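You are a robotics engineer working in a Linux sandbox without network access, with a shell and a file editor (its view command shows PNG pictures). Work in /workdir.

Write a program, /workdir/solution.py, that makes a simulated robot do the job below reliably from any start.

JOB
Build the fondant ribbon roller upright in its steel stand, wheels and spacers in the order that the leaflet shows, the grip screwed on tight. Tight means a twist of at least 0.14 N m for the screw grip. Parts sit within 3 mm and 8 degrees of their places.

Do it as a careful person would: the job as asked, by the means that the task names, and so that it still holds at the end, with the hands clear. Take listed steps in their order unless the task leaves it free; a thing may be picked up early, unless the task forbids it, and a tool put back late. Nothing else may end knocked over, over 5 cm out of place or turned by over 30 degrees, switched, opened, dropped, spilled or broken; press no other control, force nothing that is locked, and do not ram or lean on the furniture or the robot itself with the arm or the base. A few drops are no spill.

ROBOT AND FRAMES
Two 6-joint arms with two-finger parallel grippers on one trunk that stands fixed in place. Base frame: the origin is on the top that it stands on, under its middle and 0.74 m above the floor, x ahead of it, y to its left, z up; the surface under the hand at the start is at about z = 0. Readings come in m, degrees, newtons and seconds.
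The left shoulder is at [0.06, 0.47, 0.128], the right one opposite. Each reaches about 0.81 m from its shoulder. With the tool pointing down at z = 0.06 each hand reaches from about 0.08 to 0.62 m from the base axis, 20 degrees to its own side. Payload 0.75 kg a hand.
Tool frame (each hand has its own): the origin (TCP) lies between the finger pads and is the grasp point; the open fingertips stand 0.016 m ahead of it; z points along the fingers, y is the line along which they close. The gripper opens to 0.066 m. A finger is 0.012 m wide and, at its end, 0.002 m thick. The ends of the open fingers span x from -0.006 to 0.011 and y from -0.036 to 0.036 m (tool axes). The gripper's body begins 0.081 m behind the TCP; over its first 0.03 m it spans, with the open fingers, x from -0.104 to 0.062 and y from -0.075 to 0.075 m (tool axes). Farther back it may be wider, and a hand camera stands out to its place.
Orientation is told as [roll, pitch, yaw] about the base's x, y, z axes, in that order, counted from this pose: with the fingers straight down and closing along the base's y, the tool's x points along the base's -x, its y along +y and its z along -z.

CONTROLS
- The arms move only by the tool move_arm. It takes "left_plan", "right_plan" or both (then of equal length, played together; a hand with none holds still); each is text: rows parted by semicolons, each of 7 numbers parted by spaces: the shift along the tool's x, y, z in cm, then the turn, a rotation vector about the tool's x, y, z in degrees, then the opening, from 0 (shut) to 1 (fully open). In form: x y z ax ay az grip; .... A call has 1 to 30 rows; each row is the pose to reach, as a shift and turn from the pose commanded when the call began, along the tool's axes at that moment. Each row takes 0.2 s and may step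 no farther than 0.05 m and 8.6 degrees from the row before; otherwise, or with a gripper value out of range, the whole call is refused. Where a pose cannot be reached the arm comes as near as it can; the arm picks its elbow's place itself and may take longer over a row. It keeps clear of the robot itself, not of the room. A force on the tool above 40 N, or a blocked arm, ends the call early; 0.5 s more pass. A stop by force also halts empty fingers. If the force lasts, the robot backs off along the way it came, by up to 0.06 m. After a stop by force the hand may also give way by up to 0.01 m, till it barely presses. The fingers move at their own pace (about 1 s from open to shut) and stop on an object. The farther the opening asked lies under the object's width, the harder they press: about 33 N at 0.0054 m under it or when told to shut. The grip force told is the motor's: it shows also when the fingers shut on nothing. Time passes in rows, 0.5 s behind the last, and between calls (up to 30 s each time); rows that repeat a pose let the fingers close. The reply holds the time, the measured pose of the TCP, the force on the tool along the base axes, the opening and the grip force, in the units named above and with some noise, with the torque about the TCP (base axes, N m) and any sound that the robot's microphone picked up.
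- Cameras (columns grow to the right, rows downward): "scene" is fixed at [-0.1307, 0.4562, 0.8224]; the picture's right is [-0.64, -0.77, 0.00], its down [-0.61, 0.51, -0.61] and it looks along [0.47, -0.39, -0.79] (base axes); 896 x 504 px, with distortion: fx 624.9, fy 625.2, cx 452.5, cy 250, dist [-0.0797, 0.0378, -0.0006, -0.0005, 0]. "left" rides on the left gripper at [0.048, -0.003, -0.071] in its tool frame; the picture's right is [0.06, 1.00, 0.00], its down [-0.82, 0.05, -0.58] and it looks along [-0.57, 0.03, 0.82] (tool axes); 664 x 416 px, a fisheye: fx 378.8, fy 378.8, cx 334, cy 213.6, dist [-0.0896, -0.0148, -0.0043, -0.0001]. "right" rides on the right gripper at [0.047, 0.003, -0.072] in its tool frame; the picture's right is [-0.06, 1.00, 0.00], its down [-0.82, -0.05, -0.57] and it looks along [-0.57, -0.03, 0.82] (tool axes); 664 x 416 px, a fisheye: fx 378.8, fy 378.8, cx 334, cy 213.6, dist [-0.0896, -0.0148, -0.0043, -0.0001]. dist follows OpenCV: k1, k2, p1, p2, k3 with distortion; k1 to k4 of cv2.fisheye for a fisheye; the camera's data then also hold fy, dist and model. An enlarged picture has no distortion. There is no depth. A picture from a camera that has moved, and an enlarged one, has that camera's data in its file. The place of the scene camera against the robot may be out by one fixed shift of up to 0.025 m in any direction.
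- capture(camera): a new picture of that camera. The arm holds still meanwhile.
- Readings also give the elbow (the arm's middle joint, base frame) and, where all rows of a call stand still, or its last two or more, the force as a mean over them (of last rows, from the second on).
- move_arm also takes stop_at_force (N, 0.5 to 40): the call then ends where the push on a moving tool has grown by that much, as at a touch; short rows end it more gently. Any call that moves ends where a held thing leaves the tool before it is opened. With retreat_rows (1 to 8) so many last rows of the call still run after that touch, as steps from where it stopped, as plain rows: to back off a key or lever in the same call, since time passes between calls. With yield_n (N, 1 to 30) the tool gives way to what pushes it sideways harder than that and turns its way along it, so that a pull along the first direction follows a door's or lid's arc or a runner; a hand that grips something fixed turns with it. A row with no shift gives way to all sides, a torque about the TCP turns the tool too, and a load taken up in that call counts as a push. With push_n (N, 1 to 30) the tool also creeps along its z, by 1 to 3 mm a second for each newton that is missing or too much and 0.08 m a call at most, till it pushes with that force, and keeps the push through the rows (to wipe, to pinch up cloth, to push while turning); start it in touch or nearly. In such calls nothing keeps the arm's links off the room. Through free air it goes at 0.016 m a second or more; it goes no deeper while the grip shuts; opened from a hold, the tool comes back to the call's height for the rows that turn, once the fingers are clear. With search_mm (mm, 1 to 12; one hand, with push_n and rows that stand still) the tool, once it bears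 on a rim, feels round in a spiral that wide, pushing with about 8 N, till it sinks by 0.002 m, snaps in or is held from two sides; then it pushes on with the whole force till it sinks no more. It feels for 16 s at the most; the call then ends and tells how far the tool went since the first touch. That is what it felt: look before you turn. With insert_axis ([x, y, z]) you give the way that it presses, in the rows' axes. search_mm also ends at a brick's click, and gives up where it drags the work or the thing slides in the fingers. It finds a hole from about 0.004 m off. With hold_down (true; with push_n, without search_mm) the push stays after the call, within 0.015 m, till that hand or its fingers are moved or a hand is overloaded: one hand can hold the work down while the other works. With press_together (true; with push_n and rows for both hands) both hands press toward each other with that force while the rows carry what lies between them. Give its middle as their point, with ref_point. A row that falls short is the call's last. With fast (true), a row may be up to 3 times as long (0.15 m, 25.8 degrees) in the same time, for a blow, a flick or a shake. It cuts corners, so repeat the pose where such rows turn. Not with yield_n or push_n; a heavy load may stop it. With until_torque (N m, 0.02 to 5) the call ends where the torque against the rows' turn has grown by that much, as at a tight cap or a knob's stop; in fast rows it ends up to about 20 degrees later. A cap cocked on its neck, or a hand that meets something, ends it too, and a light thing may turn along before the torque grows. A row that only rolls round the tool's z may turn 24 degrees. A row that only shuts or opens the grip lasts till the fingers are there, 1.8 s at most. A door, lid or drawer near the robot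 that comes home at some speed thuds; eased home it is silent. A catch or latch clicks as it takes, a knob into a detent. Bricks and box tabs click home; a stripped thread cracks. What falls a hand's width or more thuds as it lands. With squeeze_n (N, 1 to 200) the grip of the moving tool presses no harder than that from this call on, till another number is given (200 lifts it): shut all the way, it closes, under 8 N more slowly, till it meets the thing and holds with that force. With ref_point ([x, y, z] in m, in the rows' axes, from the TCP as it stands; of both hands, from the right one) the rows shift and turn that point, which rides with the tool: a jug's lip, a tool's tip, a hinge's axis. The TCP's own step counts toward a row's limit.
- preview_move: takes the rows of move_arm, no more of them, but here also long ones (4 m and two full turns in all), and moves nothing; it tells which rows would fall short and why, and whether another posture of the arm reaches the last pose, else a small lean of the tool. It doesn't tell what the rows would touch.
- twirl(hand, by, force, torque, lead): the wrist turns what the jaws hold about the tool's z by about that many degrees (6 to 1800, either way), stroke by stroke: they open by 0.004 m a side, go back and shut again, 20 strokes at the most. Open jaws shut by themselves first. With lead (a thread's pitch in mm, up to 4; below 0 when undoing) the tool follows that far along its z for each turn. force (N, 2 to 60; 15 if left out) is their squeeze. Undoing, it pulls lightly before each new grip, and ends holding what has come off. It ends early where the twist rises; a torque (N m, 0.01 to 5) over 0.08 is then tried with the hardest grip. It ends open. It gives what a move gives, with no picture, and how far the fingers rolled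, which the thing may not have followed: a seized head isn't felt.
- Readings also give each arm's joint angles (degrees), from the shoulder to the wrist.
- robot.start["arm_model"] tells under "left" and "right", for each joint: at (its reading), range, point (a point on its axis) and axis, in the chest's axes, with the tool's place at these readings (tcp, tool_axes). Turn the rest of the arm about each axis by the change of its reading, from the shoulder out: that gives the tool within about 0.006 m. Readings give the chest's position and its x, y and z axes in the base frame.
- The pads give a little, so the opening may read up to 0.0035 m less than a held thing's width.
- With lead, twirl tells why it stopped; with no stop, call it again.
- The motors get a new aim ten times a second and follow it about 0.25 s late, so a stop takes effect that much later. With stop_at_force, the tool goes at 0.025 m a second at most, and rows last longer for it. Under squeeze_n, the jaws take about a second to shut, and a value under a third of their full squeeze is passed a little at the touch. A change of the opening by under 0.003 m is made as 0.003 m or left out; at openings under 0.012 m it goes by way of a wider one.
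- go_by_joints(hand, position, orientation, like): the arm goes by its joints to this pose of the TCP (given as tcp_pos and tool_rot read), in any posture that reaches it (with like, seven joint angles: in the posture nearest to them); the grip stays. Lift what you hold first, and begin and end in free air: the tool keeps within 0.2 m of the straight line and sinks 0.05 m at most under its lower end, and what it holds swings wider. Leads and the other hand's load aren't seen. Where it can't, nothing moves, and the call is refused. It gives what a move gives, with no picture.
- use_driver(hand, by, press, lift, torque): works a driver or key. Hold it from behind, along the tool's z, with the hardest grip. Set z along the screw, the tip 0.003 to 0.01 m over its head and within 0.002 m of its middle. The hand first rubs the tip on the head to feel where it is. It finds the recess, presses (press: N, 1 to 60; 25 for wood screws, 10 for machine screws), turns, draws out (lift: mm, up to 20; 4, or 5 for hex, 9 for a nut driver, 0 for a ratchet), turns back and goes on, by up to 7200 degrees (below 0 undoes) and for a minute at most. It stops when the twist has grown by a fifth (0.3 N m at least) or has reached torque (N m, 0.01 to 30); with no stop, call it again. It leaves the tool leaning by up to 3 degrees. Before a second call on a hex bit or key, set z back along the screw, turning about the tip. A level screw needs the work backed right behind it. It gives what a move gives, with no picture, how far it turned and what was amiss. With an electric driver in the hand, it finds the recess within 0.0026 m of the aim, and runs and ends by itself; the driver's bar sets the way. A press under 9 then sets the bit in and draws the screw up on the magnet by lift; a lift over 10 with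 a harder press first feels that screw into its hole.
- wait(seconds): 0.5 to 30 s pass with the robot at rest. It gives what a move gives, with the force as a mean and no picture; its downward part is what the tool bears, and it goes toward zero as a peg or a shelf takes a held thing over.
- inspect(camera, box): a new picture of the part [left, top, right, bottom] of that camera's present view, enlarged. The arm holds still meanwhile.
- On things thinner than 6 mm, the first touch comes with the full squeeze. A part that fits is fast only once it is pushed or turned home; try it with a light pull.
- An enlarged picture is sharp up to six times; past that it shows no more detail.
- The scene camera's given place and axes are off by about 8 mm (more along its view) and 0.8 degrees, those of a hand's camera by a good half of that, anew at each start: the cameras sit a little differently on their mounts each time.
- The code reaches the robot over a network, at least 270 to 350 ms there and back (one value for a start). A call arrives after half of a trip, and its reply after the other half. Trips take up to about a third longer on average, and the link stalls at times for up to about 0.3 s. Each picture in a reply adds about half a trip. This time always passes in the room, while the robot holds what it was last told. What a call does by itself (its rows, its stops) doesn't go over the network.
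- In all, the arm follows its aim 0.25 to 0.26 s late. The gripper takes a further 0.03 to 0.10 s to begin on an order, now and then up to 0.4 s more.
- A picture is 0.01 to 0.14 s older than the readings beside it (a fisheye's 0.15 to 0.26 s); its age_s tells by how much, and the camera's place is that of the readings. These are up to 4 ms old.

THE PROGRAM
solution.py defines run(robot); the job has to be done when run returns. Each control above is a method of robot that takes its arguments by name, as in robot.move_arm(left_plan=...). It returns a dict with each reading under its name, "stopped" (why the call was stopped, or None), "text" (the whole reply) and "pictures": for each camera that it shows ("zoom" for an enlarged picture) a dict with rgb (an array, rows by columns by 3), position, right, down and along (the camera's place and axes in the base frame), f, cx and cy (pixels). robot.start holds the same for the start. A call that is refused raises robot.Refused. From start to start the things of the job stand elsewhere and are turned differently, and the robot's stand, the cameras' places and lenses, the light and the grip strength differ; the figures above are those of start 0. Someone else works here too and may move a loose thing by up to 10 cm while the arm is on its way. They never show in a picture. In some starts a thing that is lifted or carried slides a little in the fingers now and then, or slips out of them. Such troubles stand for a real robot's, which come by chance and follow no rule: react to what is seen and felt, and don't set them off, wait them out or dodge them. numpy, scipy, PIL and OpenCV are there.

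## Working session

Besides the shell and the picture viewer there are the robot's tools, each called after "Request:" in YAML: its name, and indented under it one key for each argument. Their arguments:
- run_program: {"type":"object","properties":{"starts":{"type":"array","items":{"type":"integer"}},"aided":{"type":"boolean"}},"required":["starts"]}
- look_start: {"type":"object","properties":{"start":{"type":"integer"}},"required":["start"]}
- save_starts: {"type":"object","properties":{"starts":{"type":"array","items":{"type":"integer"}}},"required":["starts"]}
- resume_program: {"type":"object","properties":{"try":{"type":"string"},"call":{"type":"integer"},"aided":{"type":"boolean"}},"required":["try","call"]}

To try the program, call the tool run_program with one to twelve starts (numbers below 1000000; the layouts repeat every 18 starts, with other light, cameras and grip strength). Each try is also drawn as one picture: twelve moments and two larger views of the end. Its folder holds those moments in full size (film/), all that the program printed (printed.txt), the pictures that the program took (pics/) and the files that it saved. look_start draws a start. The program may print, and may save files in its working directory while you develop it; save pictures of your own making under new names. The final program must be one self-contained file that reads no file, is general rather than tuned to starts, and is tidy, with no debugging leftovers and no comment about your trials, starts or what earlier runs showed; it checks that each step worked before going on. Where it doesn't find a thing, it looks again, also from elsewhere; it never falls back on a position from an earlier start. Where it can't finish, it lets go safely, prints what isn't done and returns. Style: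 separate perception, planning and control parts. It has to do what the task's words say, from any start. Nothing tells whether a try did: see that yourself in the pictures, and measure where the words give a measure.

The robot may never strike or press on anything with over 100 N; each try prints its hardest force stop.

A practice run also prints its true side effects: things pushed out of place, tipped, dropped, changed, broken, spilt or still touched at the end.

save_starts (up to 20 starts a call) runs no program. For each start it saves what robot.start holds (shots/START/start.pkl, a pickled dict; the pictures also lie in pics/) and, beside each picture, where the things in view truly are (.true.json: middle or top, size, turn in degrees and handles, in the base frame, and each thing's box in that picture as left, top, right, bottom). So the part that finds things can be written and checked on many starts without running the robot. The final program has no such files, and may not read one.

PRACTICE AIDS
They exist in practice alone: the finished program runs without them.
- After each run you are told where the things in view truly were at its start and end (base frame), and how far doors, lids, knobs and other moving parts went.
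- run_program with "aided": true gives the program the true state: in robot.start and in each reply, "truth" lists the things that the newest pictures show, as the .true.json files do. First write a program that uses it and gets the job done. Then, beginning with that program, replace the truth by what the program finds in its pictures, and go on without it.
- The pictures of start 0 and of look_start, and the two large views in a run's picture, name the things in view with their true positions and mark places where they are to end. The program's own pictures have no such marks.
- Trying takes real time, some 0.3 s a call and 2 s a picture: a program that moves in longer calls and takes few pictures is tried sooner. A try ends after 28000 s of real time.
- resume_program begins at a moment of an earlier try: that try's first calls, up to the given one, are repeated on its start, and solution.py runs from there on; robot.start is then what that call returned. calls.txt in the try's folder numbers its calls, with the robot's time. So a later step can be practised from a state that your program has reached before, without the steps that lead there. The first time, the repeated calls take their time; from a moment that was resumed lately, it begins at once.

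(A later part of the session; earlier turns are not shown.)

```bash
cd /workdir; cat src/s_job.py
```

```text
# ----------------------------------------------------------------------------
# The job
# ----------------------------------------------------------------------------

ATTEMPTS = 7  # for each part
THREAD_PITCH = 2.0  # mm
TIGHT = 0.2  # N m; the job asks for at least 0.14


class Job:
    def __init__(self, robot):
        self.arms = [Arm(robot, side) for side in ("left", "right")]
        self.chains = [arm.chain for arm in self.arms]
        self.middle = np.array([0.28, 0.0, PEG_SEAT])  # of the work
        self.scene = self.busy = self.hold = None

    # Getting about

    def travel(self, arm, joints):
        """Brings one arm to a posture, after parking the other one."""
        if self.busy not in (None, arm):
            self.park(self.busy)
        self.busy = arm
        if self.scene is None:
            path = sweep(arm.chain, [arm.joints(), joints])
        elif self.hold is None:
            path = route(arm.chain, self.scene.heights(), arm.joints(), joints, max(arm.gap(), arm.opening * FULL_GAP))
        else:
            path = route(arm.chain, self.scene.heights(without=self.hold.part), arm.joints(), joints, arm.gap(), self.hold.load())
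        arm.follow(path)
        if length((arm.pose() - arm.chain.pose(joints))[:3, 3]) > 0.025:
            raise Trouble(f"the {arm.side} hand did not get where it was sent")

    def park(self, arm):
        self.travel(arm, parking_posture(arm))
        self.busy = None

    # Looking round

    def visit(self, arm, aim, station):
        """Two views from a station, a sidestep apart; none if it is out of reach."""
        views = []
        for joints in station_postures(arm, aim, station):
            self.travel(arm, joints)
            views.append(arm.look())
        return views

    def survey(self):
        """The first look round, which also calibrates the arms."""
        surveyor, views = Surveyor([arm.calibration for arm in self.arms]), []
        left, right = self.arms
        for arm in self.arms:
            self.park(arm)
        for stops in ([(left, STATIONS[0]), (right, STATIONS[0])], *([(arm, each) for each in STATIONS[1:]] for arm in (right, left))):
            for arm, station in stops:
                for view in self.visit(arm, self.middle, station):
                    views.append(view)
                    surveyor.add(view)
            known = [mark.place for mark in surveyor.landmarks if len(mark.seen) > 1]
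            if len(known) > 4:
                self.middle = (np.min(known, 0) + np.max(known, 0)) / 2
        self.map_out(views, [Part(mark.kind, frame(mark.place)) for mark in surveyor.rings()])

    def look_again(self):
        """Finds anew where everything loose is, and whether the next part has got to its place after all."""
        scene, views = self.scene, []
        for arm in sorted(self.arms, key=lambda arm: arm is not self.busy):
            for station in STATIONS:
                views += self.visit(arm, self.middle, station)
        kind, seat = ORDER[len(scene.built)], scene.seat()
        rises = np.arange(0, scene.tip()[2] - seat[2, 3], 3 * MM) if kind is GRIP else [0]
        self.map_out(views, [Part(kind, shifted(seat, UP * rise)) for rise in rises] + scene.loose)
        for part in scene.loose:
            if part.kind is kind and kind is not GRIP and np.allclose(part.pose[2], seat[2]) and scene.on_axis(part):
                scene.add_built(part)

    def map_out(self, views, guesses):
        """Makes the scene from the views; while something is missing, it looks from further places too."""
        scene, loose = self.scene, []
        for further in [[]] + FURTHER_LOOKS:
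            for x, y, yaw in further:
                views += self.visit(self.arms[y < 0], np.array([x, y, PEG_SEAT]), (0, 0, yaw, -15, 0))
            if scene is None:
                stand = find_stand(views)
                if stand is None:
                    continue
                scene = Scene(stand)
            wanted = ORDER[len(scene.built):]
            loose = find_parts(wanted, loose + guesses, views, [scene.stand] + scene.built)
            if len(loose) == len(wanted):
                break
        if scene is None:
            raise Trouble("the stand was not found")
        scene.update(loose, find_clutter(list(zip(views[::2], views[1::2]))))
        self.scene = scene
        trace("map", parts=len(loose), views=len(views), odd=[(p.kind.name, p.pose[:3, 3] / MM, p.pose[:3, 2]) for p in loose if not scene.on_peg(p)])

    # Taking and putting down

    def grasp(self, part, step):
        """Looks at a part from above, then shuts the fingers on it as the step says."""
        arm, kind = self.arms[step.arm], part.kind
        arm.opening = opening_for(step.grasp) / FULL_GAP
        self.travel(arm, raised(arm.chain, step.tool, HOVER))
        view, others = arm.look(), shapes_near(part, self.scene.parts())
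        fit = refit(kind, part.pose, [view], 2.5, others)
        trace("take", view, kind, fit, part.pose, others, arm=arm.side, tilt=np.arccos(-step.tool[2, 2]) / DEG, rest=step.rest is not None)
        if likeness(kind, fit, [view], others) < LIKELY:
            raise Trouble(f"the {kind.name} is not where it was")
        if upright(part.pose):
            tool = shifted(step.tool, fit.pose[:3, 3] - part.pose[:3, 3])
        else:
            tool = fit.pose @ inverse(part.pose) @ step.tool
        part.pose, pinch = fit.pose, to_world(tool, PINCH)
        arm.glide(arm.chain.pose(raised(arm.chain, tool, 0.015)))
        arm.centre(PINCH, pinch)
        arm.glide(frame(pinch, tool[:3, :3] if step.grasp is SCREWING_GRASP else arm.pose()[:3, :3]) @ frame(-PINCH), 0.005)
        arm.centre(PINCH, pinch)
        miss = to_world(arm.pose(), PINCH) - pinch
        arm.set_fingers(0.0)
        trace("shut", miss=miss / MM, gap=arm.gap())
        self.hold = Hold(arm, part, step.grasp)
        if not self.hold.firm():
            raise Trouble(f"the fingers did not get the {kind.name}")

    def let_go(self, rise):
        hold, self.hold = self.hold, None
        hold.arm.set_fingers(opening_for(hold.grasp))
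        hold.arm.rise(rise)

    def placing(self, goal, spins=SPINS):
        hold = self.hold
        return best_placing(hold.arm.chain, self.scene.heights(without=hold.part), goal, hold.held, opening_for(hold.grasp), spins)

    def put_down(self, goal, blind=False):
        hold, arm = self.hold, self.hold.arm
        pose = self.placing(goal)
        self.travel(arm, raised(arm.chain, hold.tool_for(pose), HOVER))
        if not blind:
            hold.check()
        arm.glide(shifted(hold.tool_for(pose), UP * 0.012))
        arm.glide(shifted(hold.tool_for(pose), -UP * MM), 0.003)
        hold.part.pose = shifted(pose, (hold.pose() - pose)[:3, 3] * [1, 1, 0])
        trace("down", miss=(hold.pose() - pose)[:3, 3] / MM)
        self.let_go(HOVER)

    def set_aside(self):
        """Puts the held part on a free spot of the top, any way that it will rest."""
        rests = resting_poses(self.hold.part.kind, self.scene.heights(without=self.hold.part))
        poses = [shifted(rest, UP * gap * MM) for gap in (0, 4, 8) for rest in rests]
        self.put_down(Goal(np.reshape(poses, (-1, 4, 4)), HOVER + 0.02), blind=True)

    def fetch(self, kind, goal):
        """Gets a part of this kind into a hand that can bring it to the goal, regrasping it where need be."""
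        for _ in range(5):
            part = next((part for part in self.scene.loose if part.kind is kind), None)
            if part is None:
                raise Trouble(f"no loose {kind.name} was found")
            step = plan_step(self.chains, self.scene, part, goal)
            self.grasp(part, step)
            self.hold.arm.rise(HOVER, 0.008)
            if step.rest is None:
                return
            self.put_down(Goal(step.rest[None], step.rest[2, 3] + HOVER))
        raise Trouble(f"the {kind.name} could not be taken the right way")

    # Building

    def into_stand(self, goal):
        """Lowers the held spindle's shank into the stand's socket."""
        hold, arm, stand = self.hold, self.hold.arm, self.scene.stand
        pose = self.placing(goal, SPINS[::6])
        over = frame(np.r_[pose[:2, 3], STAND.height + 6 * MM], pose[:3, :3])
        rim = to_world(stand.pose, circle(0.03, STAND.height, 12)[0])
        self.travel(arm, lookout(hold, over, rim))
        hold.check()
        view = arm.look_closely(np.vstack([rim, to_world(hold.pose(), circle(0.018, FLANGE_TOP, 8)[0])]))
        hold.check(view)
        fit = fit_shape(STAND.shape, stand.pose, [view], freedom((1.5, 1.5, 0), (0, 0, 1)), [(SPINDLE.shape, hold.pose())])
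        trace("stand", view, STAND, fit, stand.pose)
        hold.bring_over(fit.pose @ inverse(stand.pose) @ over, ())
        arm.sink(hold.pose()[2, 3] - pose[2, 3])
        hold.check(others=[(STAND.shape, stand.pose)])
        trace("in", miss=(hold.pose() - pose)[:3, 3] / MM, stopped=arm.reply["stopped"])
        if hold.pose()[2, 3] > STAND.height - 0.012:
            raise Trouble("the spindle did not go into the socket")

    def over_rod(self, goal):
        """Brings the held part's hole to just over the rod's tip; returns the pose at which to let go."""
        hold, arm, tip = self.hold, self.hold.arm, self.scene.tip()
        axes = self.placing(goal)[:3, :3]
        self.travel(arm, lookout(hold, frame(tip + UP * 5 * MM, axes), tip + circle(9 * MM, -2 * MM, 12)[0]))
        view = arm.look()
        hold.check(view)
        pose = self.placing(Goal(frame(goal.poses[:, :3, 3], axes), goal.entry), SPINS[:1])
        fit = fit_shape(ROD_TIP, frame(tip), [view], freedom((2, 2, 0)), [(hold.part.kind.shape, view.tool @ hold.held)])
        trace("tip", view, ROD_TIP, fit, frame(tip))
        hold.bring_over(frame(fit.pose[:3, 3] + UP * 5 * MM, axes), ())
        return pose

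    def onto_rod(self, goal):
        """Lowers the held ring along the rod."""
        hold, scene = self.hold, self.scene
        pose = self.over_rod(goal)
        hold.arm.sink(hold.pose()[2, 3] - pose[2, 3])
        hold.check(others=[(SPINDLE.shape, scene.axis)])
        offset = hold.pose()[:3, 3] - scene.tip()
        trace("in", miss=(hold.pose() - pose)[:3, 3] / MM, drop=(pose - scene.seat())[2, 3] / MM, stopped=hold.arm.reply["stopped"])
        if offset[2] > -4 * MM or length(offset[:2]) > 7 * MM:
            raise Trouble(f"the {hold.part.kind.name} did not go onto the rod")

    def mount(self, kind):
        """Brings the spindle or a ring to its place, and sees that it lies there."""
        scene, goal = self.scene, goal_of(kind, self.scene)
        if self.hold is None:
            self.fetch(kind, goal)
        arm, part = self.hold.arm, self.hold.part
        (self.into_stand if kind is SPINDLE else self.onto_rod)(goal)
        part.pose = scene.seat()
        self.let_go(scene.tip()[2] + 0.045 - arm.pose()[2, 3])
        view, others = arm.look(), [(other.kind.shape, other.pose) for other in scene.built[:1] or [scene.stand]]
        fit = fit_shape(kind.shape, part.pose, [view], freedom((1.5, 1.5, 1.5)), others)
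        trace("built", view, kind, fit, part.pose, others)
        if likeness(kind, fit, [view], others) < LIKELY:
            raise Trouble(f"the {kind.name} is not seen in its place")
        scene.add_built(part)

    def screw_on_grip(self):
        scene, goal = self.scene, goal_of(GRIP, self.scene)
        started = [part for part in scene.loose if scene.on_axis(part)]
        if self.hold is None and started:
            self.grasp(started[0], plan_regrip(self.chains, scene, started[0]))
        else:
            if self.hold is None:
                self.fetch(GRIP, goal)
            pose = self.over_rod(goal)
            checkpoint(self, "over")
            self.hold.arm.glide(shifted(self.hold.arm.pose(), UP * ((pose - self.hold.pose())[2, 3] - 2 * MM)), 0.002)
            trace("in", miss=(self.hold.pose() - pose)[:3, 3] / MM, force=self.hold.arm.reply[self.hold.arm.side + "_contact_force"])
        hold, arm, grip = self.hold, self.hold.arm, self.hold.part
        grip.pose, stopped = shifted(scene.seat(), UP * (hold.pose() - scene.seat())[2, 3]), None
        for _ in range(9):
            stopped = arm.twirl(by=1800, lead=THREAD_PITCH, torque=TIGHT)
            trace("twirl", stopped=stopped, tail=arm.reply["text"].split("chest axes")[-1][55:], z=(hold.pose() - scene.seat())[:3, 3] / MM)
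            if stopped:
                break
        checkpoint(self, "twirled")
        arm.synchronise()
        self.let_go(HOVER)
        view = arm.look()
        fit = fit_shape(GRIP.shape, scene.seat(), [view], freedom((1.5, 1.5, 3)))
        trace("built", view, GRIP, fit, scene.seat())
        if not stopped or likeness(GRIP, fit, [view]) < LIKELY or (fit.pose - scene.seat())[2, 3] > 4 * MM:
            raise Trouble("the screw grip is not down tight")
        scene.add_built(grip)

    # Setbacks

    def get_clear(self):
        """Lifts the working hand away from the work, with the part if it still holds that."""
        arm = self.busy
        if arm is not None:
            if not (self.hold and self.hold.firm()):
                self.hold = None
                arm.set_fingers(np.clip(arm.gap() + 0.016, 0.04, FULL_GAP))
            arm.rise(max(0.21 - arm.pose()[2, 3], 0.02), 0.008)

    def recover(self):
        """After a setback: a part in the hand gets a second try, then a new grasp; else everything is looked at again."""
        self.get_clear()
        if self.hold:
            self.hold.setbacks += 1
            if self.hold.setbacks < 3:
                return
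            self.set_aside()
        for arm in self.arms:
            arm.opening = 1.0
        self.look_again()

    def reach_stage(self, count):
        """Works, with several attempts, until the scene is known and the first count parts are in their places."""
        for attempt in range(ATTEMPTS):
            try:
                if self.scene is None:
                    self.survey()
                elif attempt:
                    self.recover()
                if len(self.scene.built) < count:
                    kind = ORDER[count - 1]
                    self.screw_on_grip() if kind is GRIP else self.mount(kind)
                return
            except Trouble as trouble:
                print(f"Step {count}: {trouble}.")
                trace("trouble", job=self)
        raise Trouble(f"the {ORDER[count - 1].name} could not be put in its place")

    def withdraw(self):
        """Puts down whatever is still held, and takes the hands away."""
        if self.hold:
            self.get_clear()
        if self.hold:
            self.set_aside()
        if self.busy:
            self.park(self.busy)
```

```bash
cd /workdir; cat src/a_head.py src/b_geometry.py src/c_shapes.py
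```

```text
"""Builds the fondant ribbon roller in its stand with a two-armed robot.

The program has five parts: the parts' shapes and the arms' geometry, perception
(pictures to poses and obstacles), planning (grasps and paths), control (moves on
soft joints) and the job itself. Lengths are in metres and angles in radians,
except where a name or a comment says degrees.
"""
import contextlib
import copy
import functools
import itertools
from collections import namedtuple

import cv2
import numpy as np
from scipy import ndimage
from scipy.optimize import least_squares, minimize
from scipy.spatial import ConvexHull, cKDTree
from scipy.spatial.transform import Rotation

MM = 0.001
DEG = np.pi / 180
UP = np.array([0.0, 0.0, 1.0])


class Trouble(Exception):
    """A step did not work out; the message says what was seen or felt."""


class Stopped(Trouble):
    """The robot ended a move early."""


# ----------------------------------------------------------------------------
# Geometry: poses are 4 x 4 matrices; most functions also take stacks of them
# ----------------------------------------------------------------------------

FINGERS_DOWN = np.diag([-1.0, 1.0, -1.0])


def about(axis, angle):
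    """Rotation about the x (0), y (1) or z (2) axis."""
    angle = np.asarray(angle, float)
    i, j = (axis + 1) % 3, (axis + 2) % 3
    axes = np.zeros(angle.shape + (3, 3))
    axes[..., axis, axis] = 1
    axes[..., i, i] = axes[..., j, j] = np.cos(angle)
    axes[..., j, i] = np.sin(angle)
    axes[..., i, j] = -axes[..., j, i]
    return axes


def rotation(vector):
    return Rotation.from_rotvec(vector).as_matrix()


def rotation_vector(axes):
    return Rotation.from_matrix(axes).as_rotvec()


def frame(place=(0.0, 0.0, 0.0), axes=np.eye(3)):
    place = np.asarray(place, float)
    pose = np.zeros(np.broadcast_shapes(place.shape[:-1], axes.shape[:-2]) + (4, 4))
    pose[..., :3, :3] = axes
    pose[..., :3, 3] = place
    pose[..., 3, 3] = 1
    return pose


def inverse(pose):
    return np.linalg.inv(pose)


def shifted(pose, offset):
    return frame(offset) @ pose


def to_world(pose, points):
    return np.asarray(points) @ pose[:3, :3].T + pose[:3, 3]


def to_local(pose, points):
    return (np.asarray(points) - pose[:3, 3]) @ pose[:3, :3]


def length(vectors):
    return np.linalg.norm(vectors, axis=-1)


def unit(vectors):
    return vectors / np.maximum(length(vectors), 1e-12)[..., None]


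def upright(pose):
    """Whether a pose's z axis is about vertical, either way up."""
    return abs(pose[2, 2]) > np.cos(5 * DEG)


def tool_axes(yaw, tilt=0.0, side=0.0):
    """Fingers down, then leaning by tilt (about the closing line) toward the direction yaw."""
    return about(2, yaw) @ about(1, -np.asarray(tilt)) @ about(0, side) @ FINGERS_DOWN


class Chain:
    """Kinematics of one arm: turn, shoulder, elbow and a three-joint wrist."""

    UPPER_ARM = np.array([0.0596, 0.0, 0.300])
    FOREARM = 0.300
    HAND = 0.1997
    LOW = np.array([-170, -99, 20, -170, 15, -170]) * DEG
    HIGH = np.array([170, 66, 165, 170, 122, 170]) * DEG

    def __init__(self, shoulder):
        self.shoulder = np.asarray(shoulder, float)

    def links(self, joints):
        """The tool's pose, the elbow, the wrist and the six joint axes."""
        turn, lift, bend, roll, pitch, spin = np.moveaxis(joints, -1, 0)
        upper = about(2, turn) @ about(1, lift)
        fore = upper @ about(1, bend)
        cuff = fore @ about(2, roll) @ about(1, pitch)
        elbow = self.shoulder + upper @ self.UPPER_ARM
        wrist = elbow + fore[..., 2] * self.FOREARM
        tool = frame(wrist + cuff[..., 2] * self.HAND, cuff @ about(2, spin))
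        axes = np.stack([UP + 0 * elbow, upper[..., 1], upper[..., 1], fore[..., 2], cuff[..., 1], cuff[..., 2]], -2)
        return tool, elbow, wrist, axes

    def pose(self, joints):
        return self.links(joints)[0]

    def joints(self, pose):
        """Joint angles for a tool pose; NaN where the wrist is out of reach."""
        axes = pose[..., :3, :3]
        x, y, z = np.moveaxis(pose[..., :3, 3] - axes[..., 2] * self.HAND - self.shoulder, -1, 0)
        upper, fore, span = length(self.UPPER_ARM), self.FOREARM, np.sqrt(x * x + y * y + z * z)
        crank = np.arctan2(self.UPPER_ARM[0], self.UPPER_ARM[2])
        with np.errstate(invalid="ignore"):
            lift = np.arctan2(np.hypot(x, y), z) - np.arccos((upper**2 + span**2 - fore**2) / (2 * upper * span)) - crank
            bend = np.arccos((span**2 - upper**2 - fore**2) / (2 * upper * fore)) + crank
        turn = np.arctan2(y, x)
        rest = np.swapaxes(about(2, turn) @ about(1, lift + bend), -1, -2) @ axes
        return np.stack([turn, lift, bend, np.arctan2(rest[..., 1, 2], rest[..., 0, 2]),
                         np.arccos(np.clip(rest[..., 2, 2], -1, 1)), np.arctan2(rest[..., 2, 1], -rest[..., 2, 0])], -1)

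    def allowed(self, joints):
        return np.all((joints > self.LOW) & (joints < self.HIGH), axis=-1)

    def jacobian(self, joints):
        """Shift and turn of the tool (rows) for each joint (columns)."""
        tool, elbow, wrist, axes = self.links(joints)
        pivots = np.array([self.shoulder, self.shoulder, elbow, wrist, wrist, wrist])
        return np.vstack([np.cross(axes, tool[:3, 3] - pivots).T, axes.T])

    def load(self, joints):
        """Rough torque of the arm's own weight about each joint, N m."""
        tool, elbow, wrist, axes = self.links(joints)
        hand = tool[..., :3, 3] + tool[..., :3, :3] @ np.array([-0.012, 0.0, -0.1])
        at_wrist = 0.55 * (hand - wrist)
        at_elbow = at_wrist + 1.25 * (wrist - elbow)
        at_shoulder = at_elbow + 1.82 * (elbow - self.shoulder)
        moments = np.stack([at_shoulder, at_shoulder, at_elbow, at_wrist, at_wrist, at_wrist], -2)
        return np.sum(np.cross(moments, -9.81 * UP) * axes, -1)


# ----------------------------------------------------------------------------
# Shapes of the parts and of the gripper
# ----------------------------------------------------------------------------


class Solid:
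    """A convex body, given by its corners."""

    def __init__(self, corners):
        self.corners = np.asarray(corners, float)
        planes = ConvexHull(self.corners).equations
        self.planes = planes[np.unique(planes.round(6), axis=0, return_index=True)[1]]

    def distance(self, points):
        """How far points lie outside (at least); below zero inside."""
        return (points @ self.planes[:, :3].T + self.planes[:, 3]).max(-1)

    def surface(self, spacing):
        """Points all over the surface, about spacing apart."""
        points = [self.corners]
        for a, b, c in self.corners[ConvexHull(self.corners).simplices]:
            count = int(max(length(a - b), length(b - c), length(c - a)) / spacing) + 1
            points.append([a + (i * (b - a) + j * (c - a)) / count for i in range(count + 1) for j in range(count + 1 - i)])
        points = np.vstack(points)
        return points[np.unique(np.floor(points / (0.8 * spacing)), axis=0, return_index=True)[1]]

    def hides(self, points, eye, margin):
        """Whether the body, grown by margin, lies between each point and the eye."""
        start = points @ self.planes[:, :3].T + self.planes[:, 3] - margin
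        end = self.planes[:, :3] @ eye + self.planes[:, 3] - margin
        crossing = start / np.where(start == end, 1e-12, start - end)
        enter = np.where(start > 0, crossing, 0).max(-1)
        leave = np.where(end > 0, crossing, 1).min(-1)
        return (enter < leave) & ~np.any((start > 0) & (end > 0), axis=-1)


def block(x, y, z):
    """A box from its ranges in mm."""
    return Solid(np.array(list(itertools.product(x, y, z))) * MM)


def circle(radius, z, count):
    """Points on a level circle, and its direction at each."""
    angles = (np.arange(count) + 0.5) * 2 * np.pi / count
    spokes = np.stack([np.cos(angles), np.sin(angles), 0 * angles], 1)
    return spokes * radius + UP * z, np.cross(UP, spokes)


def segment(start, end):
    """Points on a straight edge, and its direction at each."""
    count = max(1, int(length(end - start) / (2.5 * MM)))
    shares = (np.arange(count)[:, None] + 0.5) / count
    return start + shares * (end - start), np.tile(unit(end - start), (count, 1))


class Shape:
    """A part made of round and square pieces along its z axis; sizes are given in mm."""

    def __init__(self):
        self.solids, self.lines, self.cones = [], [], []

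    def round(self, width, low, high, top_width=None):
        ends = [(width / 2 * MM, low * MM), ((top_width or width) / 2 * MM, high * MM)]
        self.solids.append(Solid(np.vstack([circle(r, z, 20)[0] for r, z in ends])))
        self.cones.append(ends)
        return self.mark_round(width, low).mark_round(top_width or width, high)

    def square(self, width, low, high):
        half = [-width / 2, width / 2]
        self.solids.append(block(half, half, [low, high]))
        for x, y in itertools.product(half, half):
            self.lines.append(segment(np.array([x, y, low]) * MM, np.array([x, y, high]) * MM))
        return self.mark_square(width, low).mark_square(width, high)

    def mark_round(self, width, z):
        self.lines.append(circle(width / 2 * MM, z * MM, int(np.clip(1.3 * width, 24, 56))))
        return self

    def mark_square(self, width, z):
        corners = circle(width / np.sqrt(2) * MM, z * MM, 4)[0]
        self.lines += [segment(corners[k - 1], corners[k]) for k in range(4)]
        return self

    def edges(self, eye):
        """Points and directions of all creases, and of the outlines as seen from eye."""
        lines = list(self.lines)
        for (r0, z0), (r1, z1) in self.cones:
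            slope = (r1 - r0) / (z1 - z0)
            grazing = (r0 + slope * (eye[2] - z0)) / max(np.hypot(eye[0], eye[1]), 1e-9)
            if abs(grazing) < 1 and z1 - z0 > 3 * MM:
                for side in (-1, 1):
                    spoke = about(2, np.arctan2(eye[1], eye[0]) + side * np.arccos(grazing))[:, 0]
                    lines.append(segment(spoke * r0 + UP * z0, spoke * r1 + UP * z1))
        return np.vstack([line[0] for line in lines]), np.vstack([line[1] for line in lines])


# A shape's origin is the middle of its underside; clarity is the share of its edges that a picture usually shows.
Kind = namedtuple("Kind", "name shape hue width height clarity", defaults=[0.75])

BORE = 13.6  # mm, across the mouth of every ring's hole
PEG_SEAT = 0.020  # height at which the rings lie on their peg boards


def wheel(name, hue, width, clarity, tooth=0.0):
    shape = Shape().round(26, 0, 6).round(width - 2 * tooth, 2.2, 3.8).mark_round(BORE, 6)
    return Kind(name, shape.mark_round(width, 3.8) if tooth else shape, hue, width * MM, 6 * MM, clarity)


def spacer(name, hue, width, height):
    return Kind(name, Shape().round(width, 0, height).mark_round(BORE, height), hue, width * MM, height * MM)


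EDGE_WHEEL = wheel("edge wheel", None, 52, 0.53)
STITCH_WHEEL = wheel("stitch wheel", 54, 48.6, 0.41, tooth=2.7)
WAVY_WHEEL = wheel("wavy wheel", 24, 52, 0.55)
WASHER = spacer("washer", None, 34, 4)
NARROW_SPACER = spacer("narrow spacer", 324, 28, 5)
MEDIUM_SPACER = spacer("medium spacer", 224, 28, 10)
WIDE_SPACER = spacer("wide spacer", 120, 28, 19)
RINGS = [EDGE_WHEEL, STITCH_WHEEL, WAVY_WHEEL, WASHER, NARROW_SPACER, MEDIUM_SPACER, WIDE_SPACER]

# The order that the leaflet shows, from the spindle's flange upward.
LEAFLET = [WASHER, EDGE_WHEEL, NARROW_SPACER, STITCH_WHEEL, MEDIUM_SPACER, STITCH_WHEEL,
           NARROW_SPACER, EDGE_WHEEL, WIDE_SPACER, WAVY_WHEEL, WASHER]

PURPLE = 273
SPINDLE = Kind("spindle", Shape().square(20.9, 0, 58).round(32, 58, 62).round(12, 62, 150.2).round(12, 150.2, 154, 8.2),
               PURPLE, 32 * MM, 154 * MM, 0.6)
GRIP = Kind("screw grip", Shape().round(32, 0, 4).round(27.7, 4, 43).round(27.7, 43, 47.3, 21.8),
            PURPLE, 32 * MM, 48 * MM, 0.6)
STAND = Kind("stand", Shape().square(48.8, 0, 40.5).mark_square(24.2, 40.5), None, 48.8 * MM, 40.5 * MM)
ROD_TIP = Shape().round(12, -3.8, 0, 8.2)
PEG = Kind("peg", Shape().round(20, 0, 20).round(12, 20, 30), None, 20 * MM, 30 * MM)
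MAT = Kind("whatever a loose part lies on", Shape().round(110, -1, 0), None, 110 * MM, 0.0)
ORDER = [SPINDLE] + LEAFLET + [GRIP]
FLANGE_TOP = 62 * MM  # on the spindle, above the end of its shank
BOARD_TOP = 10 * MM
SOCKET_FLOOR = 8 * MM  # where the spindle's shank ends in the stand


class Part:
    """A thing of known shape, and where it is believed to be."""

    def __init__(self, kind, pose):
        self.kind, self.pose = kind, pose

    def corners(self):
        return to_world(self.pose, np.vstack([solid.corners for solid in self.kind.shape.solids]))

    def distance(self, points):
        return np.min([solid.distance(to_local(self.pose, points)) for solid in self.kind.shape.solids], 0)


FULL_GAP = 0.066
PAD_X = 3 * MM  # the middle of the finger pads, along the tool's x
PINCH = np.array([PAD_X, 0, 8 * MM])  # where the pads press on a part
FINGERTIP = np.array([[8.6, 2.6, 15.6], [-1.2, 0.06, 16.2]]) * MM  # two corners of the end of a shut finger


def both_fingers(points, gap):
    points = np.asarray(points) + [0, gap / 2, 0]
    return points, points * [1, -1, 1]


def finger_solids(gap):
    """The two fingers at this opening, in the tool frame."""
    outline = [(x, y, z) for xs, ys, z in [((-1.2, 8.7), (0, 2.7), 16.2), ((-25, 26), (6, 29), -48), ((-20, 20), (6, 30), -81)]
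               for x in xs for y in ys]
    return [Solid(points) for points in both_fingers(np.array(outline) * MM, gap)]


def open_finger_edges():
    """The edges of the open fingers that the hand's camera sees against the room."""
    ends = np.array([FINGERTIP[0] / MM, (14.2, 14.3, -12), (8, 0.12, 16.25), FINGERTIP[1] / MM, FINGERTIP[1] / MM, (-11.3, 2.8, -12)])
    shape = Shape()
    shape.lines = [segment(a, b) for points in both_fingers(ends * MM, FULL_GAP) for a, b in zip(points[::2], points[1::2])]
    return shape


HAND_BODY = [block((-23, 23), (-76, 76), (-108, -81)),  # finger rail
             block((-43, 37), (-50, 50), (-110, -98)),  # back plate
             block((20, 65), (-10, 10), (-105, -80)),  # hand camera
             Solid(np.array([(x, y, z) for x, z in [(-40, -88), (-100, -96), (-119, -126), (-75, -150), (-40, -145)]
                             for y in (-29, 29)]) * MM),  # second camera and its bracket
             block((-45, 28), (-30, 30), (-230, -100))]  # motor and wrist
```

```bash
cd /workdir; cat src/d_view.py src/g_parts.py
```

```text
# ----------------------------------------------------------------------------
# Perception: pictures, and fitting shapes to their edges
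# ----------------------------------------------------------------------------


def picture_pose(picture):
    """The camera's pose as the robot reads it."""
    u, _, vt = np.linalg.svd(np.array([picture["right"], picture["down"], picture["along"]], float).T)
    return frame(picture["position"], u @ vt)


def white_balance(rgb):
    """Gains for red, green and blue that make the brighter half of a picture grey."""
    pixels = rgb[::3, ::3, :3].reshape(-1, 3) + 1.0
    bright = pixels[pixels.mean(1) >= np.median(pixels.mean(1))]
    return np.clip(np.median(bright / bright.mean(1, keepdims=True), 0), 0.85, 1.15)**-0.85


class View:
    """A picture of a hand's fisheye camera; its pose follows the arm's calibration."""

    PINHOLE = [1 / 3, 2 / 15, 17 / 315, 62 / 2835]  # the tangent's series: an enlarged picture as a fisheye's

    def __init__(self, picture, calibration, gap):
        self.rgb = np.uint8(np.minimum(picture["rgb"][..., :3] * calibration.gains + 0.5, 255))
        self.focal = np.array([picture["f"], picture.get("fy", picture["f"])], float)
        self.centre = np.array([picture["cx"], picture["cy"]], float)
        self.bending = np.r_[np.array(picture.get("dist", self.PINHOLE)[:4], float)[::-1], 1.0]
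        self.calibration = calibration
        self.joints = calibration.read_chain.joints(picture_pose(picture) @ inverse(calibration.mount))
        self.fingers, self.tints = finger_solids(gap), {}
        self.place()

    def place(self):
        self.tool = self.calibration.tool(self.joints)
        self.pose = self.tool @ self.calibration.true_mount
        self.eye = self.pose[:3, 3]

    def lens(self, local):
        """Pixels of points given in the camera's own frame."""
        across = np.maximum(np.hypot(local[..., 0], local[..., 1]), 1e-9)
        angle = np.minimum(np.arctan2(across, local[..., 2]), 1.3)
        return local[..., :2] * (angle * np.polyval(self.bending, angle**2) / across)[..., None] * self.focal + self.centre

    def project(self, points):
        return self.lens(to_local(self.pose, points))

    def rays(self, pixels):
        plane = (np.asarray(pixels, float) - self.centre) / self.focal
        bent = angle = np.maximum(length(plane), 1e-9)
        for _ in range(12):
            angle = np.minimum(bent / np.polyval(self.bending, angle**2), 1.3)
        local = np.concatenate([plane * (np.sin(angle) / bent)[..., None], np.cos(angle)[..., None]], -1)
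        return local @ self.pose[:3, :3].T

    def at_height(self, pixels, z):
        rays = self.rays(pixels)
        return self.eye + rays * ((z - self.eye[2]) / rays[..., 2])[..., None]

    def sample(self, image, points, how=cv2.INTER_LINEAR):
        """Values of an image of this view at a two-dimensional array of points."""
        pixels = self.project(points).astype(np.float32)
        return cv2.remap(image, pixels[..., 0], pixels[..., 1], how)

    def sees(self, points, margin=1.5 * MM):
        """Whether points lie in the picture and clear of the hand's own fingers."""
        pixels = self.project(points)
        seen = np.all((pixels > 3) & (pixels < np.array(self.rgb.shape[1::-1]) - 4), axis=-1)
        for solid in self.fingers:
            seen &= ~solid.hides(to_local(self.tool, points), to_local(self.tool, self.eye), margin)
        return seen

    def shows(self, points, shape, pose, others):
        """Whether points on a shape are in sight, past the fingers, the shape itself and other (shape, pose) pairs."""
        seen = self.sees(points)
        for other, place, margin in [(shape, pose, -0.15 * MM)] + [(*other, 1.5 * MM) for other in others]:
            for solid in other.solids:
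                seen &= ~solid.hides(to_local(place, points), to_local(place, self.eye), margin)
        return seen

    def tinted(self, hue):
        if hue not in self.tints:
            self.tints[hue] = tint(self.rgb, hue)
        return self.tints[hue]

    def log_image(self):
        return cv2.GaussianBlur(np.log(self.rgb.astype(np.float32) + 25), (0, 0), 0.6)

    def clear_mask(self):
        """1 for the pixels that show the room and not the fingers."""
        rows, columns = self.rgb.shape[:2]
        pixels = np.stack(np.meshgrid(np.arange(0, columns, 4) + 1.5, np.arange(0, rows, 4) + 1.5), -1)
        clear = self.sees(self.eye + 0.3 * self.rays(pixels), 4 * MM).astype(np.uint8)
        return cv2.resize(clear, (columns, rows), interpolation=cv2.INTER_NEAREST)


def tint(rgb, hue):
    """How much each pixel looks like a hue in degrees (None: white or light grey), 0 to 1."""
    hsv = cv2.cvtColor(cv2.GaussianBlur(rgb, (0, 0), 0.7).astype(np.float32) / 255, cv2.COLOR_RGB2HSV)
    if hue is None:
        return np.clip((0.30 - hsv[..., 1]) / 0.1, 0, 1) * np.clip((hsv[..., 2] - 0.25) / 0.1, 0, 1)
    allowed = 20 if hue < 70 else 32
    off = np.abs((hsv[..., 0] - hue + 180) % 360 - 180)
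    return (np.clip((allowed - off) / 8, 0, 1) * np.clip((hsv[..., 1] - 0.17) / 0.12, 0, 1)
            * np.clip((hsv[..., 1] * hsv[..., 2] - 0.035) / 0.03, 0, 1))


Fit = namedtuple("Fit", "pose support count")  # support: how well the count edge points in view were met, 0 to 1


def freedom(shift, turn=(0, 0, 0), axes=np.eye(3)):
    """The ways in which a fit may move a shape: typical shifts (mm) and turns (degrees) along given axes."""
    ways = [np.r_[axes[:, k] * shift[k] * MM, 0, 0, 0] for k in range(3) if shift[k]]
    return np.array(ways + [np.r_[0, 0, 0, axes[:, k] * turn[k] * DEG] for k in range(3) if turn[k]])


class EdgeSearch:
    """The picture edges found beside each visible edge point of a shape, up to reach away."""

    STEPS = 61
    NOISE = 0.05  # steps in log brightness below this are grain
    CLEAR = 0.15  # and from this on they are plain edges

    def __init__(self, shape, pose, views, reach, others):
        found = [self.beside(shape, pose, view, reach, others) for view in views]
        self.points, self.normals, self.pixel, self.offsets, self.strength = (np.concatenate(part) for part in zip(*found))
        self.reach = reach

    def beside(self, shape, pose, view, reach, others):
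        points, directions = shape.edges(to_local(pose, view.eye))
        points, directions = to_world(pose, points), directions @ pose[:3, :3].T
        seen = view.shows(points, shape, pose, others)
        points, directions = points[seen], directions[seen]
        sight = unit(points - view.eye)
        normals = unit(np.cross(directions, sight))
        pixel = length(points - view.eye) / view.focal[0]
        steps = np.linspace(-reach, reach, self.STEPS)
        if not len(points):
            return points, normals, pixel, np.zeros((0, self.STEPS)), np.zeros((0, self.STEPS))
        across = (normals * np.maximum(pixel, 0.7 * (steps[1] - steps[0]))[:, None])[:, None]
        along = (np.cross(sight, normals) * pixel[:, None])[:, None]
        line = points[:, None] + steps[None, :, None] * normals[:, None]
        change = sum(view.sample(view.log_image, line + k * along + across, cv2.INTER_CUBIC)
                     - view.sample(view.log_image, line + k * along - across, cv2.INTER_CUBIC) for k in (-1.5, 0, 1.5))
        change = length(change) / (3 * np.sqrt(3))
        before, after = np.roll(change, 1, 1), np.roll(change, -1, 1)
        peak = (change > before) & (change >= after) & (np.abs(steps) < reach)
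        offsets = steps + (steps[1] - steps[0]) * peak * (before - after) / np.minimum(2 * (before + after - 2 * change), -1e-9)
        excess = np.maximum(change - self.NOISE / 2, 0)
        return points, normals, pixel, offsets, peak * excess**2 / (excess**2 + (self.CLEAR / 2)**2)

    def best_of(self, moves, blur):
        """Scores of many trial moves (rows: each edge point's shift along its normal)."""
        steps = np.linspace(-self.reach, self.reach, self.STEPS)
        near = (self.strength[:, None, :] * np.exp(-0.5 * ((steps[:, None] - steps) / blur)**2)).max(-1)
        index = np.clip(np.rint((moves + self.reach) / (steps[1] - steps[0])), 0, self.STEPS - 1).astype(int)
        return near[np.arange(len(near)), index].sum(-1)

    def pull(self, move, blur):
        """Where the edges near the moved points lie, and how strong they are."""
        width = np.maximum(blur, 0.8 * self.pixel)[:, None]
        weight = self.strength * np.exp(-0.5 * ((self.offsets - move[:, None]) / width)**2)
        total = weight.sum(1)
        return (weight * self.offsets).sum(1) / (total + 1e-12), weight.max(1), width[:, 0]


def fit_shape(shape, pose, views, ways, others=()):
    """Moves a shape, by up to about twice the given ways, until its edges lie on those of the pictures."""
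    amount, start = np.zeros(len(ways)), pose
    size = max(length(line[0]).max() for line in shape.lines)
    reach = 2.2 * max(length(ways[:, :3]).max(), length(ways[:, 3:]).max() * size / 2) + MM
    for wide in (True, False, False):
        search = EdgeSearch(shape, pose, views, reach, others)
        if len(search.points) < 12:
            return Fit(start, 0.0, len(search.points))
        effect = np.hstack([search.normals, np.cross(search.points - pose[:3, 3], search.normals)]) @ ways.T
        step, blur = np.zeros(len(ways)), max(reach / 12, 0.3 * MM)
        if wide:
            trials = np.random.default_rng(0).uniform(-2, 2, (800 * len(ways), len(ways)))
            scores = search.best_of(trials @ effect.T, blur)
            step = trials[np.argmax(scores * (1 - 0.01 * np.sum(trials**2, 1)))]
        for narrowing in (1.5, 1.2, 1, 1, 0.8, 0.7, 0.7):
            target, strength, width = search.pull(effect @ step, blur * narrowing)
            weight = strength / (strength + 0.2) / (2 * width)**2
            step = np.linalg.solve(effect.T * weight @ effect + np.eye(len(ways)), effect.T * weight @ target - amount)
        amount = amount + step
        twist = amount @ ways
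        pose = frame(start[:3, 3] + twist[:3], rotation(twist[3:]) @ start[:3, :3])
        reach = max(2.5 * MM, 4 * search.pixel.max())
    return Fit(pose, float(strength.mean()), len(strength))


@functools.lru_cache
def skin(kind):
    """Points on the faces of a part that have its colour."""
    points = np.vstack([solid.surface(3 * MM) for solid in kind.shape.solids[:2 if kind is SPINDLE else None]])
    return points[length(points[:, :2]) > 8.5 * MM]


def colour_share(kind, pose, views, others=()):
    """The share of a part's visible faces that shows its colour."""
    points = to_world(pose, skin(kind))
    values = np.concatenate([view.sample(view.tinted(kind.hue), points[None])[0, view.shows(points, kind.shape, pose, others)]
                             for view in views])
    return float(values.sum() / max(len(values), 10))


# ----------------------------------------------------------------------------
# Perception: finding the stand, and parts wherever and however they lie
# ----------------------------------------------------------------------------


def square_outline(width, yaw):
    """Filters for PlanView.lean that answer to the edges of a square (width in mm)."""
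    span = np.arange(-int(width), int(width) + 1)
    x, y = np.meshgrid(span, span, indexing="ij")
    u, v = np.abs(x * np.cos(yaw) + y * np.sin(yaw)), np.abs(y * np.cos(yaw) - x * np.sin(yaw))
    band = np.clip(1.7 - np.abs(np.maximum(u, v) - width / 2), 0, 1)
    weight = band * np.sign(u - v) / band.sum()
    return [(weight * twist(2 * yaw)).astype(np.float32) for twist in (np.cos, np.sin)]


def find_stand(views):
    """The stand's pose, from the two squares that its top shows in all views at once; or None."""
    grid = level_grid(*WORK_AREA, STAND.height, MM)
    lean, count = np.zeros((2,) + grid.shape[:2], np.float32), np.ones(grid.shape[:2], np.float32)
    for view in views:
        plan = PlanView(view, STAND.height)
        lean[:, plan.window[0], plan.window[1]] += plan.lean
        count[plan.window] += plan.valid
    yaws = np.arange(-45, 45, 5) * DEG
    scores = np.array([np.prod([np.maximum(sum(cv2.filter2D(part / count, -1, kernel)
                                               for part, kernel in zip(lean, square_outline(width, yaw))), 0)
                                for width in (STAND.width / MM, 23.5)], 0) for yaw in yaws])
    fits = [fit_shape(STAND.shape, frame(grid[index] * [1, 1, 0], about(2, yaws[scores[:, index[0], index[1]].argmax()])),
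                      views, freedom((1.5, 1.5, 0), (0, 0, 2))) for index in peaks(scores.max(0), 31, 0.03)[:3]]
    best = max(fits, key=lambda fit: fit.support, default=None)
    return best.pose if best and best.support > 0.4 else None


def best_views(views, place, count=8):
    """The views that look down on a place most steeply."""
    seeing = [view for view in views if view.sees(place[None], 6 * MM)[0]]
    return sorted(seeing, key=lambda view: unit(place - view.eye)[2])[:count]


def middle_of(kind):
    """The middle of the coloured body of a part, in its own frame."""
    return UP * (FLANGE_TOP if kind is SPINDLE else kind.height) / 2


def refit(kind, pose, views, slack=1.5, others=()):
    """Fits a part that rests at about this pose; slack is the shift to expect, in mm."""
    if upright(pose):
        straight_up = frame(pose[:3, 3], about(2, np.arctan2(pose[1, 0], pose[0, 0])) @ about(0, np.pi * (pose[2, 2] < 0)))
        return fit_shape(kind.shape, straight_up, views, freedom((slack, slack, 0), (0, 0, 7 * (kind is SPINDLE))), others)
    level = about(2, np.arctan2(pose[1, 2], pose[0, 2]))
    solid = len(views) > 1
    ways = freedom((slack, slack, 0.3 + solid), (0, 1 + 2 * solid, 2), level)
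    if kind is SPINDLE:
        ways = np.vstack([ways, freedom((0, 0, 0), (0, 0, 15), pose[:3, :3])])
    return fit_shape(kind.shape, pose, views, ways, others)


LIKELY = 0.5  # the least likeness at which a part counts as seen


def likeness(kind, fit, views, others=()):
    """How well both the edges and the colour bear out a fit; about 1 where the part is really there."""
    return fit.support / kind.clarity * min(colour_share(kind, fit.pose, views, others) / 0.7, 1)


def fit_in_hand(kind, held, view, others):
    """Fits a held part, which may have slid along the pads or turned about the line between them."""
    def fit_from(x=0.0, z=0.0, turn=0.0):
        pose = view.tool @ frame(PINCH + [x * MM, 0, z * MM], about(1, turn * DEG)) @ frame(-PINCH) @ held
        ways = freedom((2, 0.5, 1.5), (1.5, 4, 0), view.tool[:3, :3])
        ways[:, :3] += np.cross(ways[:, 3:], pose[:3, 3] - to_world(view.tool, PINCH))
        if kind is SPINDLE:
            ways = np.vstack([ways, freedom((0, 0, 0), (0, 0, 7), pose[:3, :3])])
        return fit_shape(kind.shape, pose, [view], ways, others)

    def merit(fit):
        return likeness(kind, fit, [view], others) * min(fit.count / max(0.8 * near.count, 1), 1)

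    near = fit_from()
    if merit(near) > 0.85:
        return near
    far = max((fit_from(*slide) for slide in itertools.product((-6, 0, 6), (-5, 0, 5, 10), (-14, 0, 14))), key=merit)
    return far if merit(far) > merit(near) + 0.1 else near


class Patch:
    """The colour of a kind of part round a place, redrawn on a card that faces the camera, one pixel a millimetre."""

    HALF = 50

    def __init__(self, view, kind, place):
        self.kind, self.eye, self.range, along = kind, view.eye, length(place - view.eye), unit(place - view.eye)
        right = unit(np.cross(view.pose[:3, 1], along))
        self.axes = np.c_[right, np.cross(along, right), along]
        span = np.arange(-self.HALF, self.HALF + 1) * MM
        points = place + span[None, :, None] * right + span[:, None, None] * self.axes[:, 1]
        self.valid = view.sample(view.clear_mask, points, cv2.INTER_NEAREST).astype(np.float32)
        self.colour = view.sample(view.tinted(kind.hue), points) * self.valid

    def overlap(self, pose):
        """The coloured area within the outline of the part's coloured pieces, and that outline's whole area."""
        pieces = [(solid, 1.0) for solid in self.kind.shape.solids]
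        if self.kind is SPINDLE:
            pieces = pieces[:2] + [(pieces[2][0], 0.0)] * int(to_local(pose, self.eye)[2] > FLANGE_TOP)
        mask = np.zeros(self.valid.shape, np.float32)
        for solid, coloured in pieces:
            local = (to_world(pose, solid.corners) - self.eye) @ self.axes
            pixels = local[:, :2] / np.maximum(local[:, 2:], 0.01) * self.range / MM + self.HALF
            pixels -= 0.6 * unit(pixels - pixels.mean(0))
            cv2.fillConvexPoly(mask, cv2.convexHull(np.int32(pixels * 16)), coloured, shift=4)
        return np.vdot(mask, self.colour), np.vdot(mask, self.valid)


# How parts come to rest, other than rings on their faces: the lean of the z axis, and the height of the middle.
RESTS = {SPINDLE: [(88 * DEG, 15 * MM), (0, 31 * MM), (0, 31 * MM + BOARD_TOP), (88 * DEG, 20 * MM + BOARD_TOP)],
         GRIP: [(93 * DEG, 15 * MM), (93 * DEG, 15 * MM + BOARD_TOP), (0, 24 * MM), (np.pi, 24 * MM)],
         **{kind: [(90 * DEG, 14 * MM), (90 * DEG, 14 * MM + BOARD_TOP)] for kind in (NARROW_SPACER, MEDIUM_SPACER, WIDE_SPACER)}}


def match_outline(kind, lean, place, patches):
    """The pose near a resting one in which a part's outline best covers the patches' colour, and the coloured share of it."""
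    lying = 0 < lean < np.pi

    def pose_of(values):
        tip, rise = np.tanh(values[3:] / 4) * lying
        axes = about(2, values[0] * 15 * DEG) @ about(1, lean + tip * 20 * DEG)
        return frame(place + np.r_[values[1:3] * 5, rise * 12] * MM, axes) @ frame(-middle_of(kind))

    def areas(values):
        return np.mean([patch.overlap(pose_of(values)) for patch in patches], 0)

    def loss(values):
        coloured, whole = areas(values)
        return whole - 2 * coloured + 4 * np.sum(values[3:]**2)

    turns = np.arange(0, 24, 2) if lying else np.arange(0, 6, 2)
    starts = [min((np.array([turn, 0, 0, 0, 0.0]) for turn in turns), key=loss)]
    starts += [starts[0] + [12, 0, 0, 0, 0]] * int(lying)
    best = min((minimize(loss, start, method="Nelder-Mead", options=dict(
        initial_simplex=np.vstack([start, start + np.eye(5)]), xatol=0.1, fatol=2, maxfev=150)) for start in starts),
        key=lambda result: result.fun)
    coloured, whole = areas(best.x)
    return pose_of(best.x), coloured / max(whole, 1)


def fits_by_colour(kind, views, known):
    """Fits of a part in its resting poses, wherever the views agree on its colour, away from known parts."""
    for lean, height in RESTS.get(kind, []):
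        grid = level_grid(*WORK_AREA, height, 3 * MM)
        valid = np.array([view.sample(view.clear_mask, grid, cv2.INTER_NEAREST) for view in views], np.float32)
        colour = np.array([view.sample(view.tinted(kind.hue), grid) for view in views]) * valid
        votes = ndimage.gaussian_filter(colour.sum(0) / (valid.sum(0) + 0.3), 2.5)
        for index in [index for index in peaks(votes, 13, 0.3) if not any(part.distance(grid[index]) < 0 for part in known)][:5]:
            seeing = [view for view, seen in zip(views, valid) if seen[index]]
            seeing = seeing[::-1][::len(seeing) // 9 + 1]
            if len(seeing) > 1:
                pose, share = match_outline(kind, lean, grid[index], [Patch(view, kind, grid[index]) for view in seeing])
                if share > 0.45:
                    yield refit(kind, pose, seeing)


def hole_rays(view, kind):
    """The directions in which a view shows what may be the hole of such a ring."""
    plan = PlanView(view, BOARD_TOP + kind.height)
    colour, radius = tint(plan.rgb, kind.hue) * plan.valid, kind.width / 2 / MM
    rim = 0.5 + plan.roundness(radius) if kind.hue is None else 1 - band_mean(colour, radius + 3, radius + 7)
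    score = np.clip(plan.roundness(BORE / 2), 0, 1) * np.clip(rim, 0, 1) * band_mean(colour, 8.5, 12)**2
    return [unit(plan.points[index] - view.eye) for index in peaks(score, 15, 0.12)[:16]]


def crossings(eyes, rays):
    """Points above the top that several rays pass closely, those with the most rays first."""
    i, j = np.nonzero(np.triu(rays @ rays.T < np.cos(12 * DEG)))
    across = np.cross(np.cross(rays[i], rays[j]), rays[j])
    points = eyes[i] + rays[i] * (np.sum((eyes[j] - eyes[i]) * across, 1) / np.sum(rays[i] * across, 1))[:, None]
    points = points[(length(np.cross(points - eyes[j], rays[j])) < 2.5 * MM) & (np.abs(points[:, 2] - 0.08) < 0.085)]
    votes = np.exp(-(length(np.cross(points[:, None] - eyes, rays)) / (2.5 * MM))**2).sum(1)
    found = []
    for point in points[np.argsort(-votes)][:np.sum(votes > 2)]:
        if all(length(point - other) > 0.015 for other in found):
            found.append(point)
    return found


def fits_by_hole(kind, views, known):
    """Fits of a ring, flat or leaning, wherever the views agree on a hole in its colour, away from known parts."""
    sightings = np.reshape([(view.eye, ray) for view in views for ray in hole_rays(view, kind)], (-1, 2, 3))
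    holes = [hole for hole in crossings(*sightings.swapaxes(0, 1)) if not any(part.distance(hole) < 3 * MM for part in known)]
    tilts = [(0, 0)] + [(tilt, yaw) for tilt, count in ((16, 6), (32, 10), (48, 14)) for yaw in np.arange(count) * 360 / count]
    for hole in holes[:8]:
        seeing = best_views(views, hole, 6)
        poses = [frame(hole, about(2, yaw * DEG) @ about(1, tilt * DEG)) @ frame(-UP * kind.height) for tilt, yaw in tilts]
        if seeing and max(colour_share(kind, pose, seeing) for pose in poses[:7]) > 0.4:
            fit = max((fit_shape(kind.shape, pose, seeing[::2], freedom((1, 1, 1.5), (5, 5, 0))) for pose in poses),
                      key=lambda fit: likeness(kind, fit, seeing))
            yield fit_shape(kind.shape, fit.pose, seeing, freedom((1, 1, 1.5), (3, 3, 0)))


def settled(kind, pose):
    """A ring that was found about flat on the top, a board or a peg lies exactly so."""
    level = min((0, BOARD_TOP, PEG_SEAT), key=lambda level: abs(pose[2, 3] - level))
    return frame(np.r_[pose[:2, 3], level]) if kind in RINGS and upright(pose) and abs(pose[2, 3] - level) < 3 * MM else pose


def find_parts(wanted, guesses, views, fixed):
    """As many parts of the wanted kinds as the views show: where guessed if they lie there, else anywhere."""
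    found = []

    def missing(kind):
        return wanted.count(kind) - sum(part.kind is kind for part in found)

    def accept(kind, fits, others=()):
        rated = [(likeness(kind, fit, seeing, others), settled(kind, fit.pose)) for fit in fits
                 for seeing in [best_views(views, to_world(fit.pose, middle_of(kind)))] if seeing]
        for score, pose in sorted(rated, key=lambda entry: -entry[0]):
            trace("rate", kind=kind.name, score=score, at=pose[:3, 3] / MM, z=pose[:3, 2], quiet=True)
            middle = to_world(pose, middle_of(kind))
            taken = any(part.distance(middle) < (0.25 * kind.width if part.kind is kind else 0) for part in found)
            if missing(kind) > 0 and score > LIKELY and not taken:
                found.append(Part(kind, pose))

    for guess in guesses:
        seeing, others = best_views(views, to_world(guess.pose, middle_of(guess.kind))), shapes_near(guess, fixed)
        if seeing:
            accept(guess.kind, [refit(guess.kind, guess.pose, seeing, others=others)], others)
    for kind in dict.fromkeys(wanted):
        if missing(kind):
            holes = fits_by_hole(kind, views, fixed + found) if kind in RINGS else []
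            accept(kind, [*holes, *fits_by_colour(kind, views, fixed + found)])
    return found


def shapes_near(part, parts):
    """Shapes and poses of those parts that may hide this one."""
    return [(other.kind.shape, other.pose) for other in parts if other is not part and other.kind is not STAND
            and length(other.pose[:2, 3] - part.pose[:2, 3]) < 0.12 and other.corners()[:, 2].max() > part.pose[2, 3] + 3 * MM]
```

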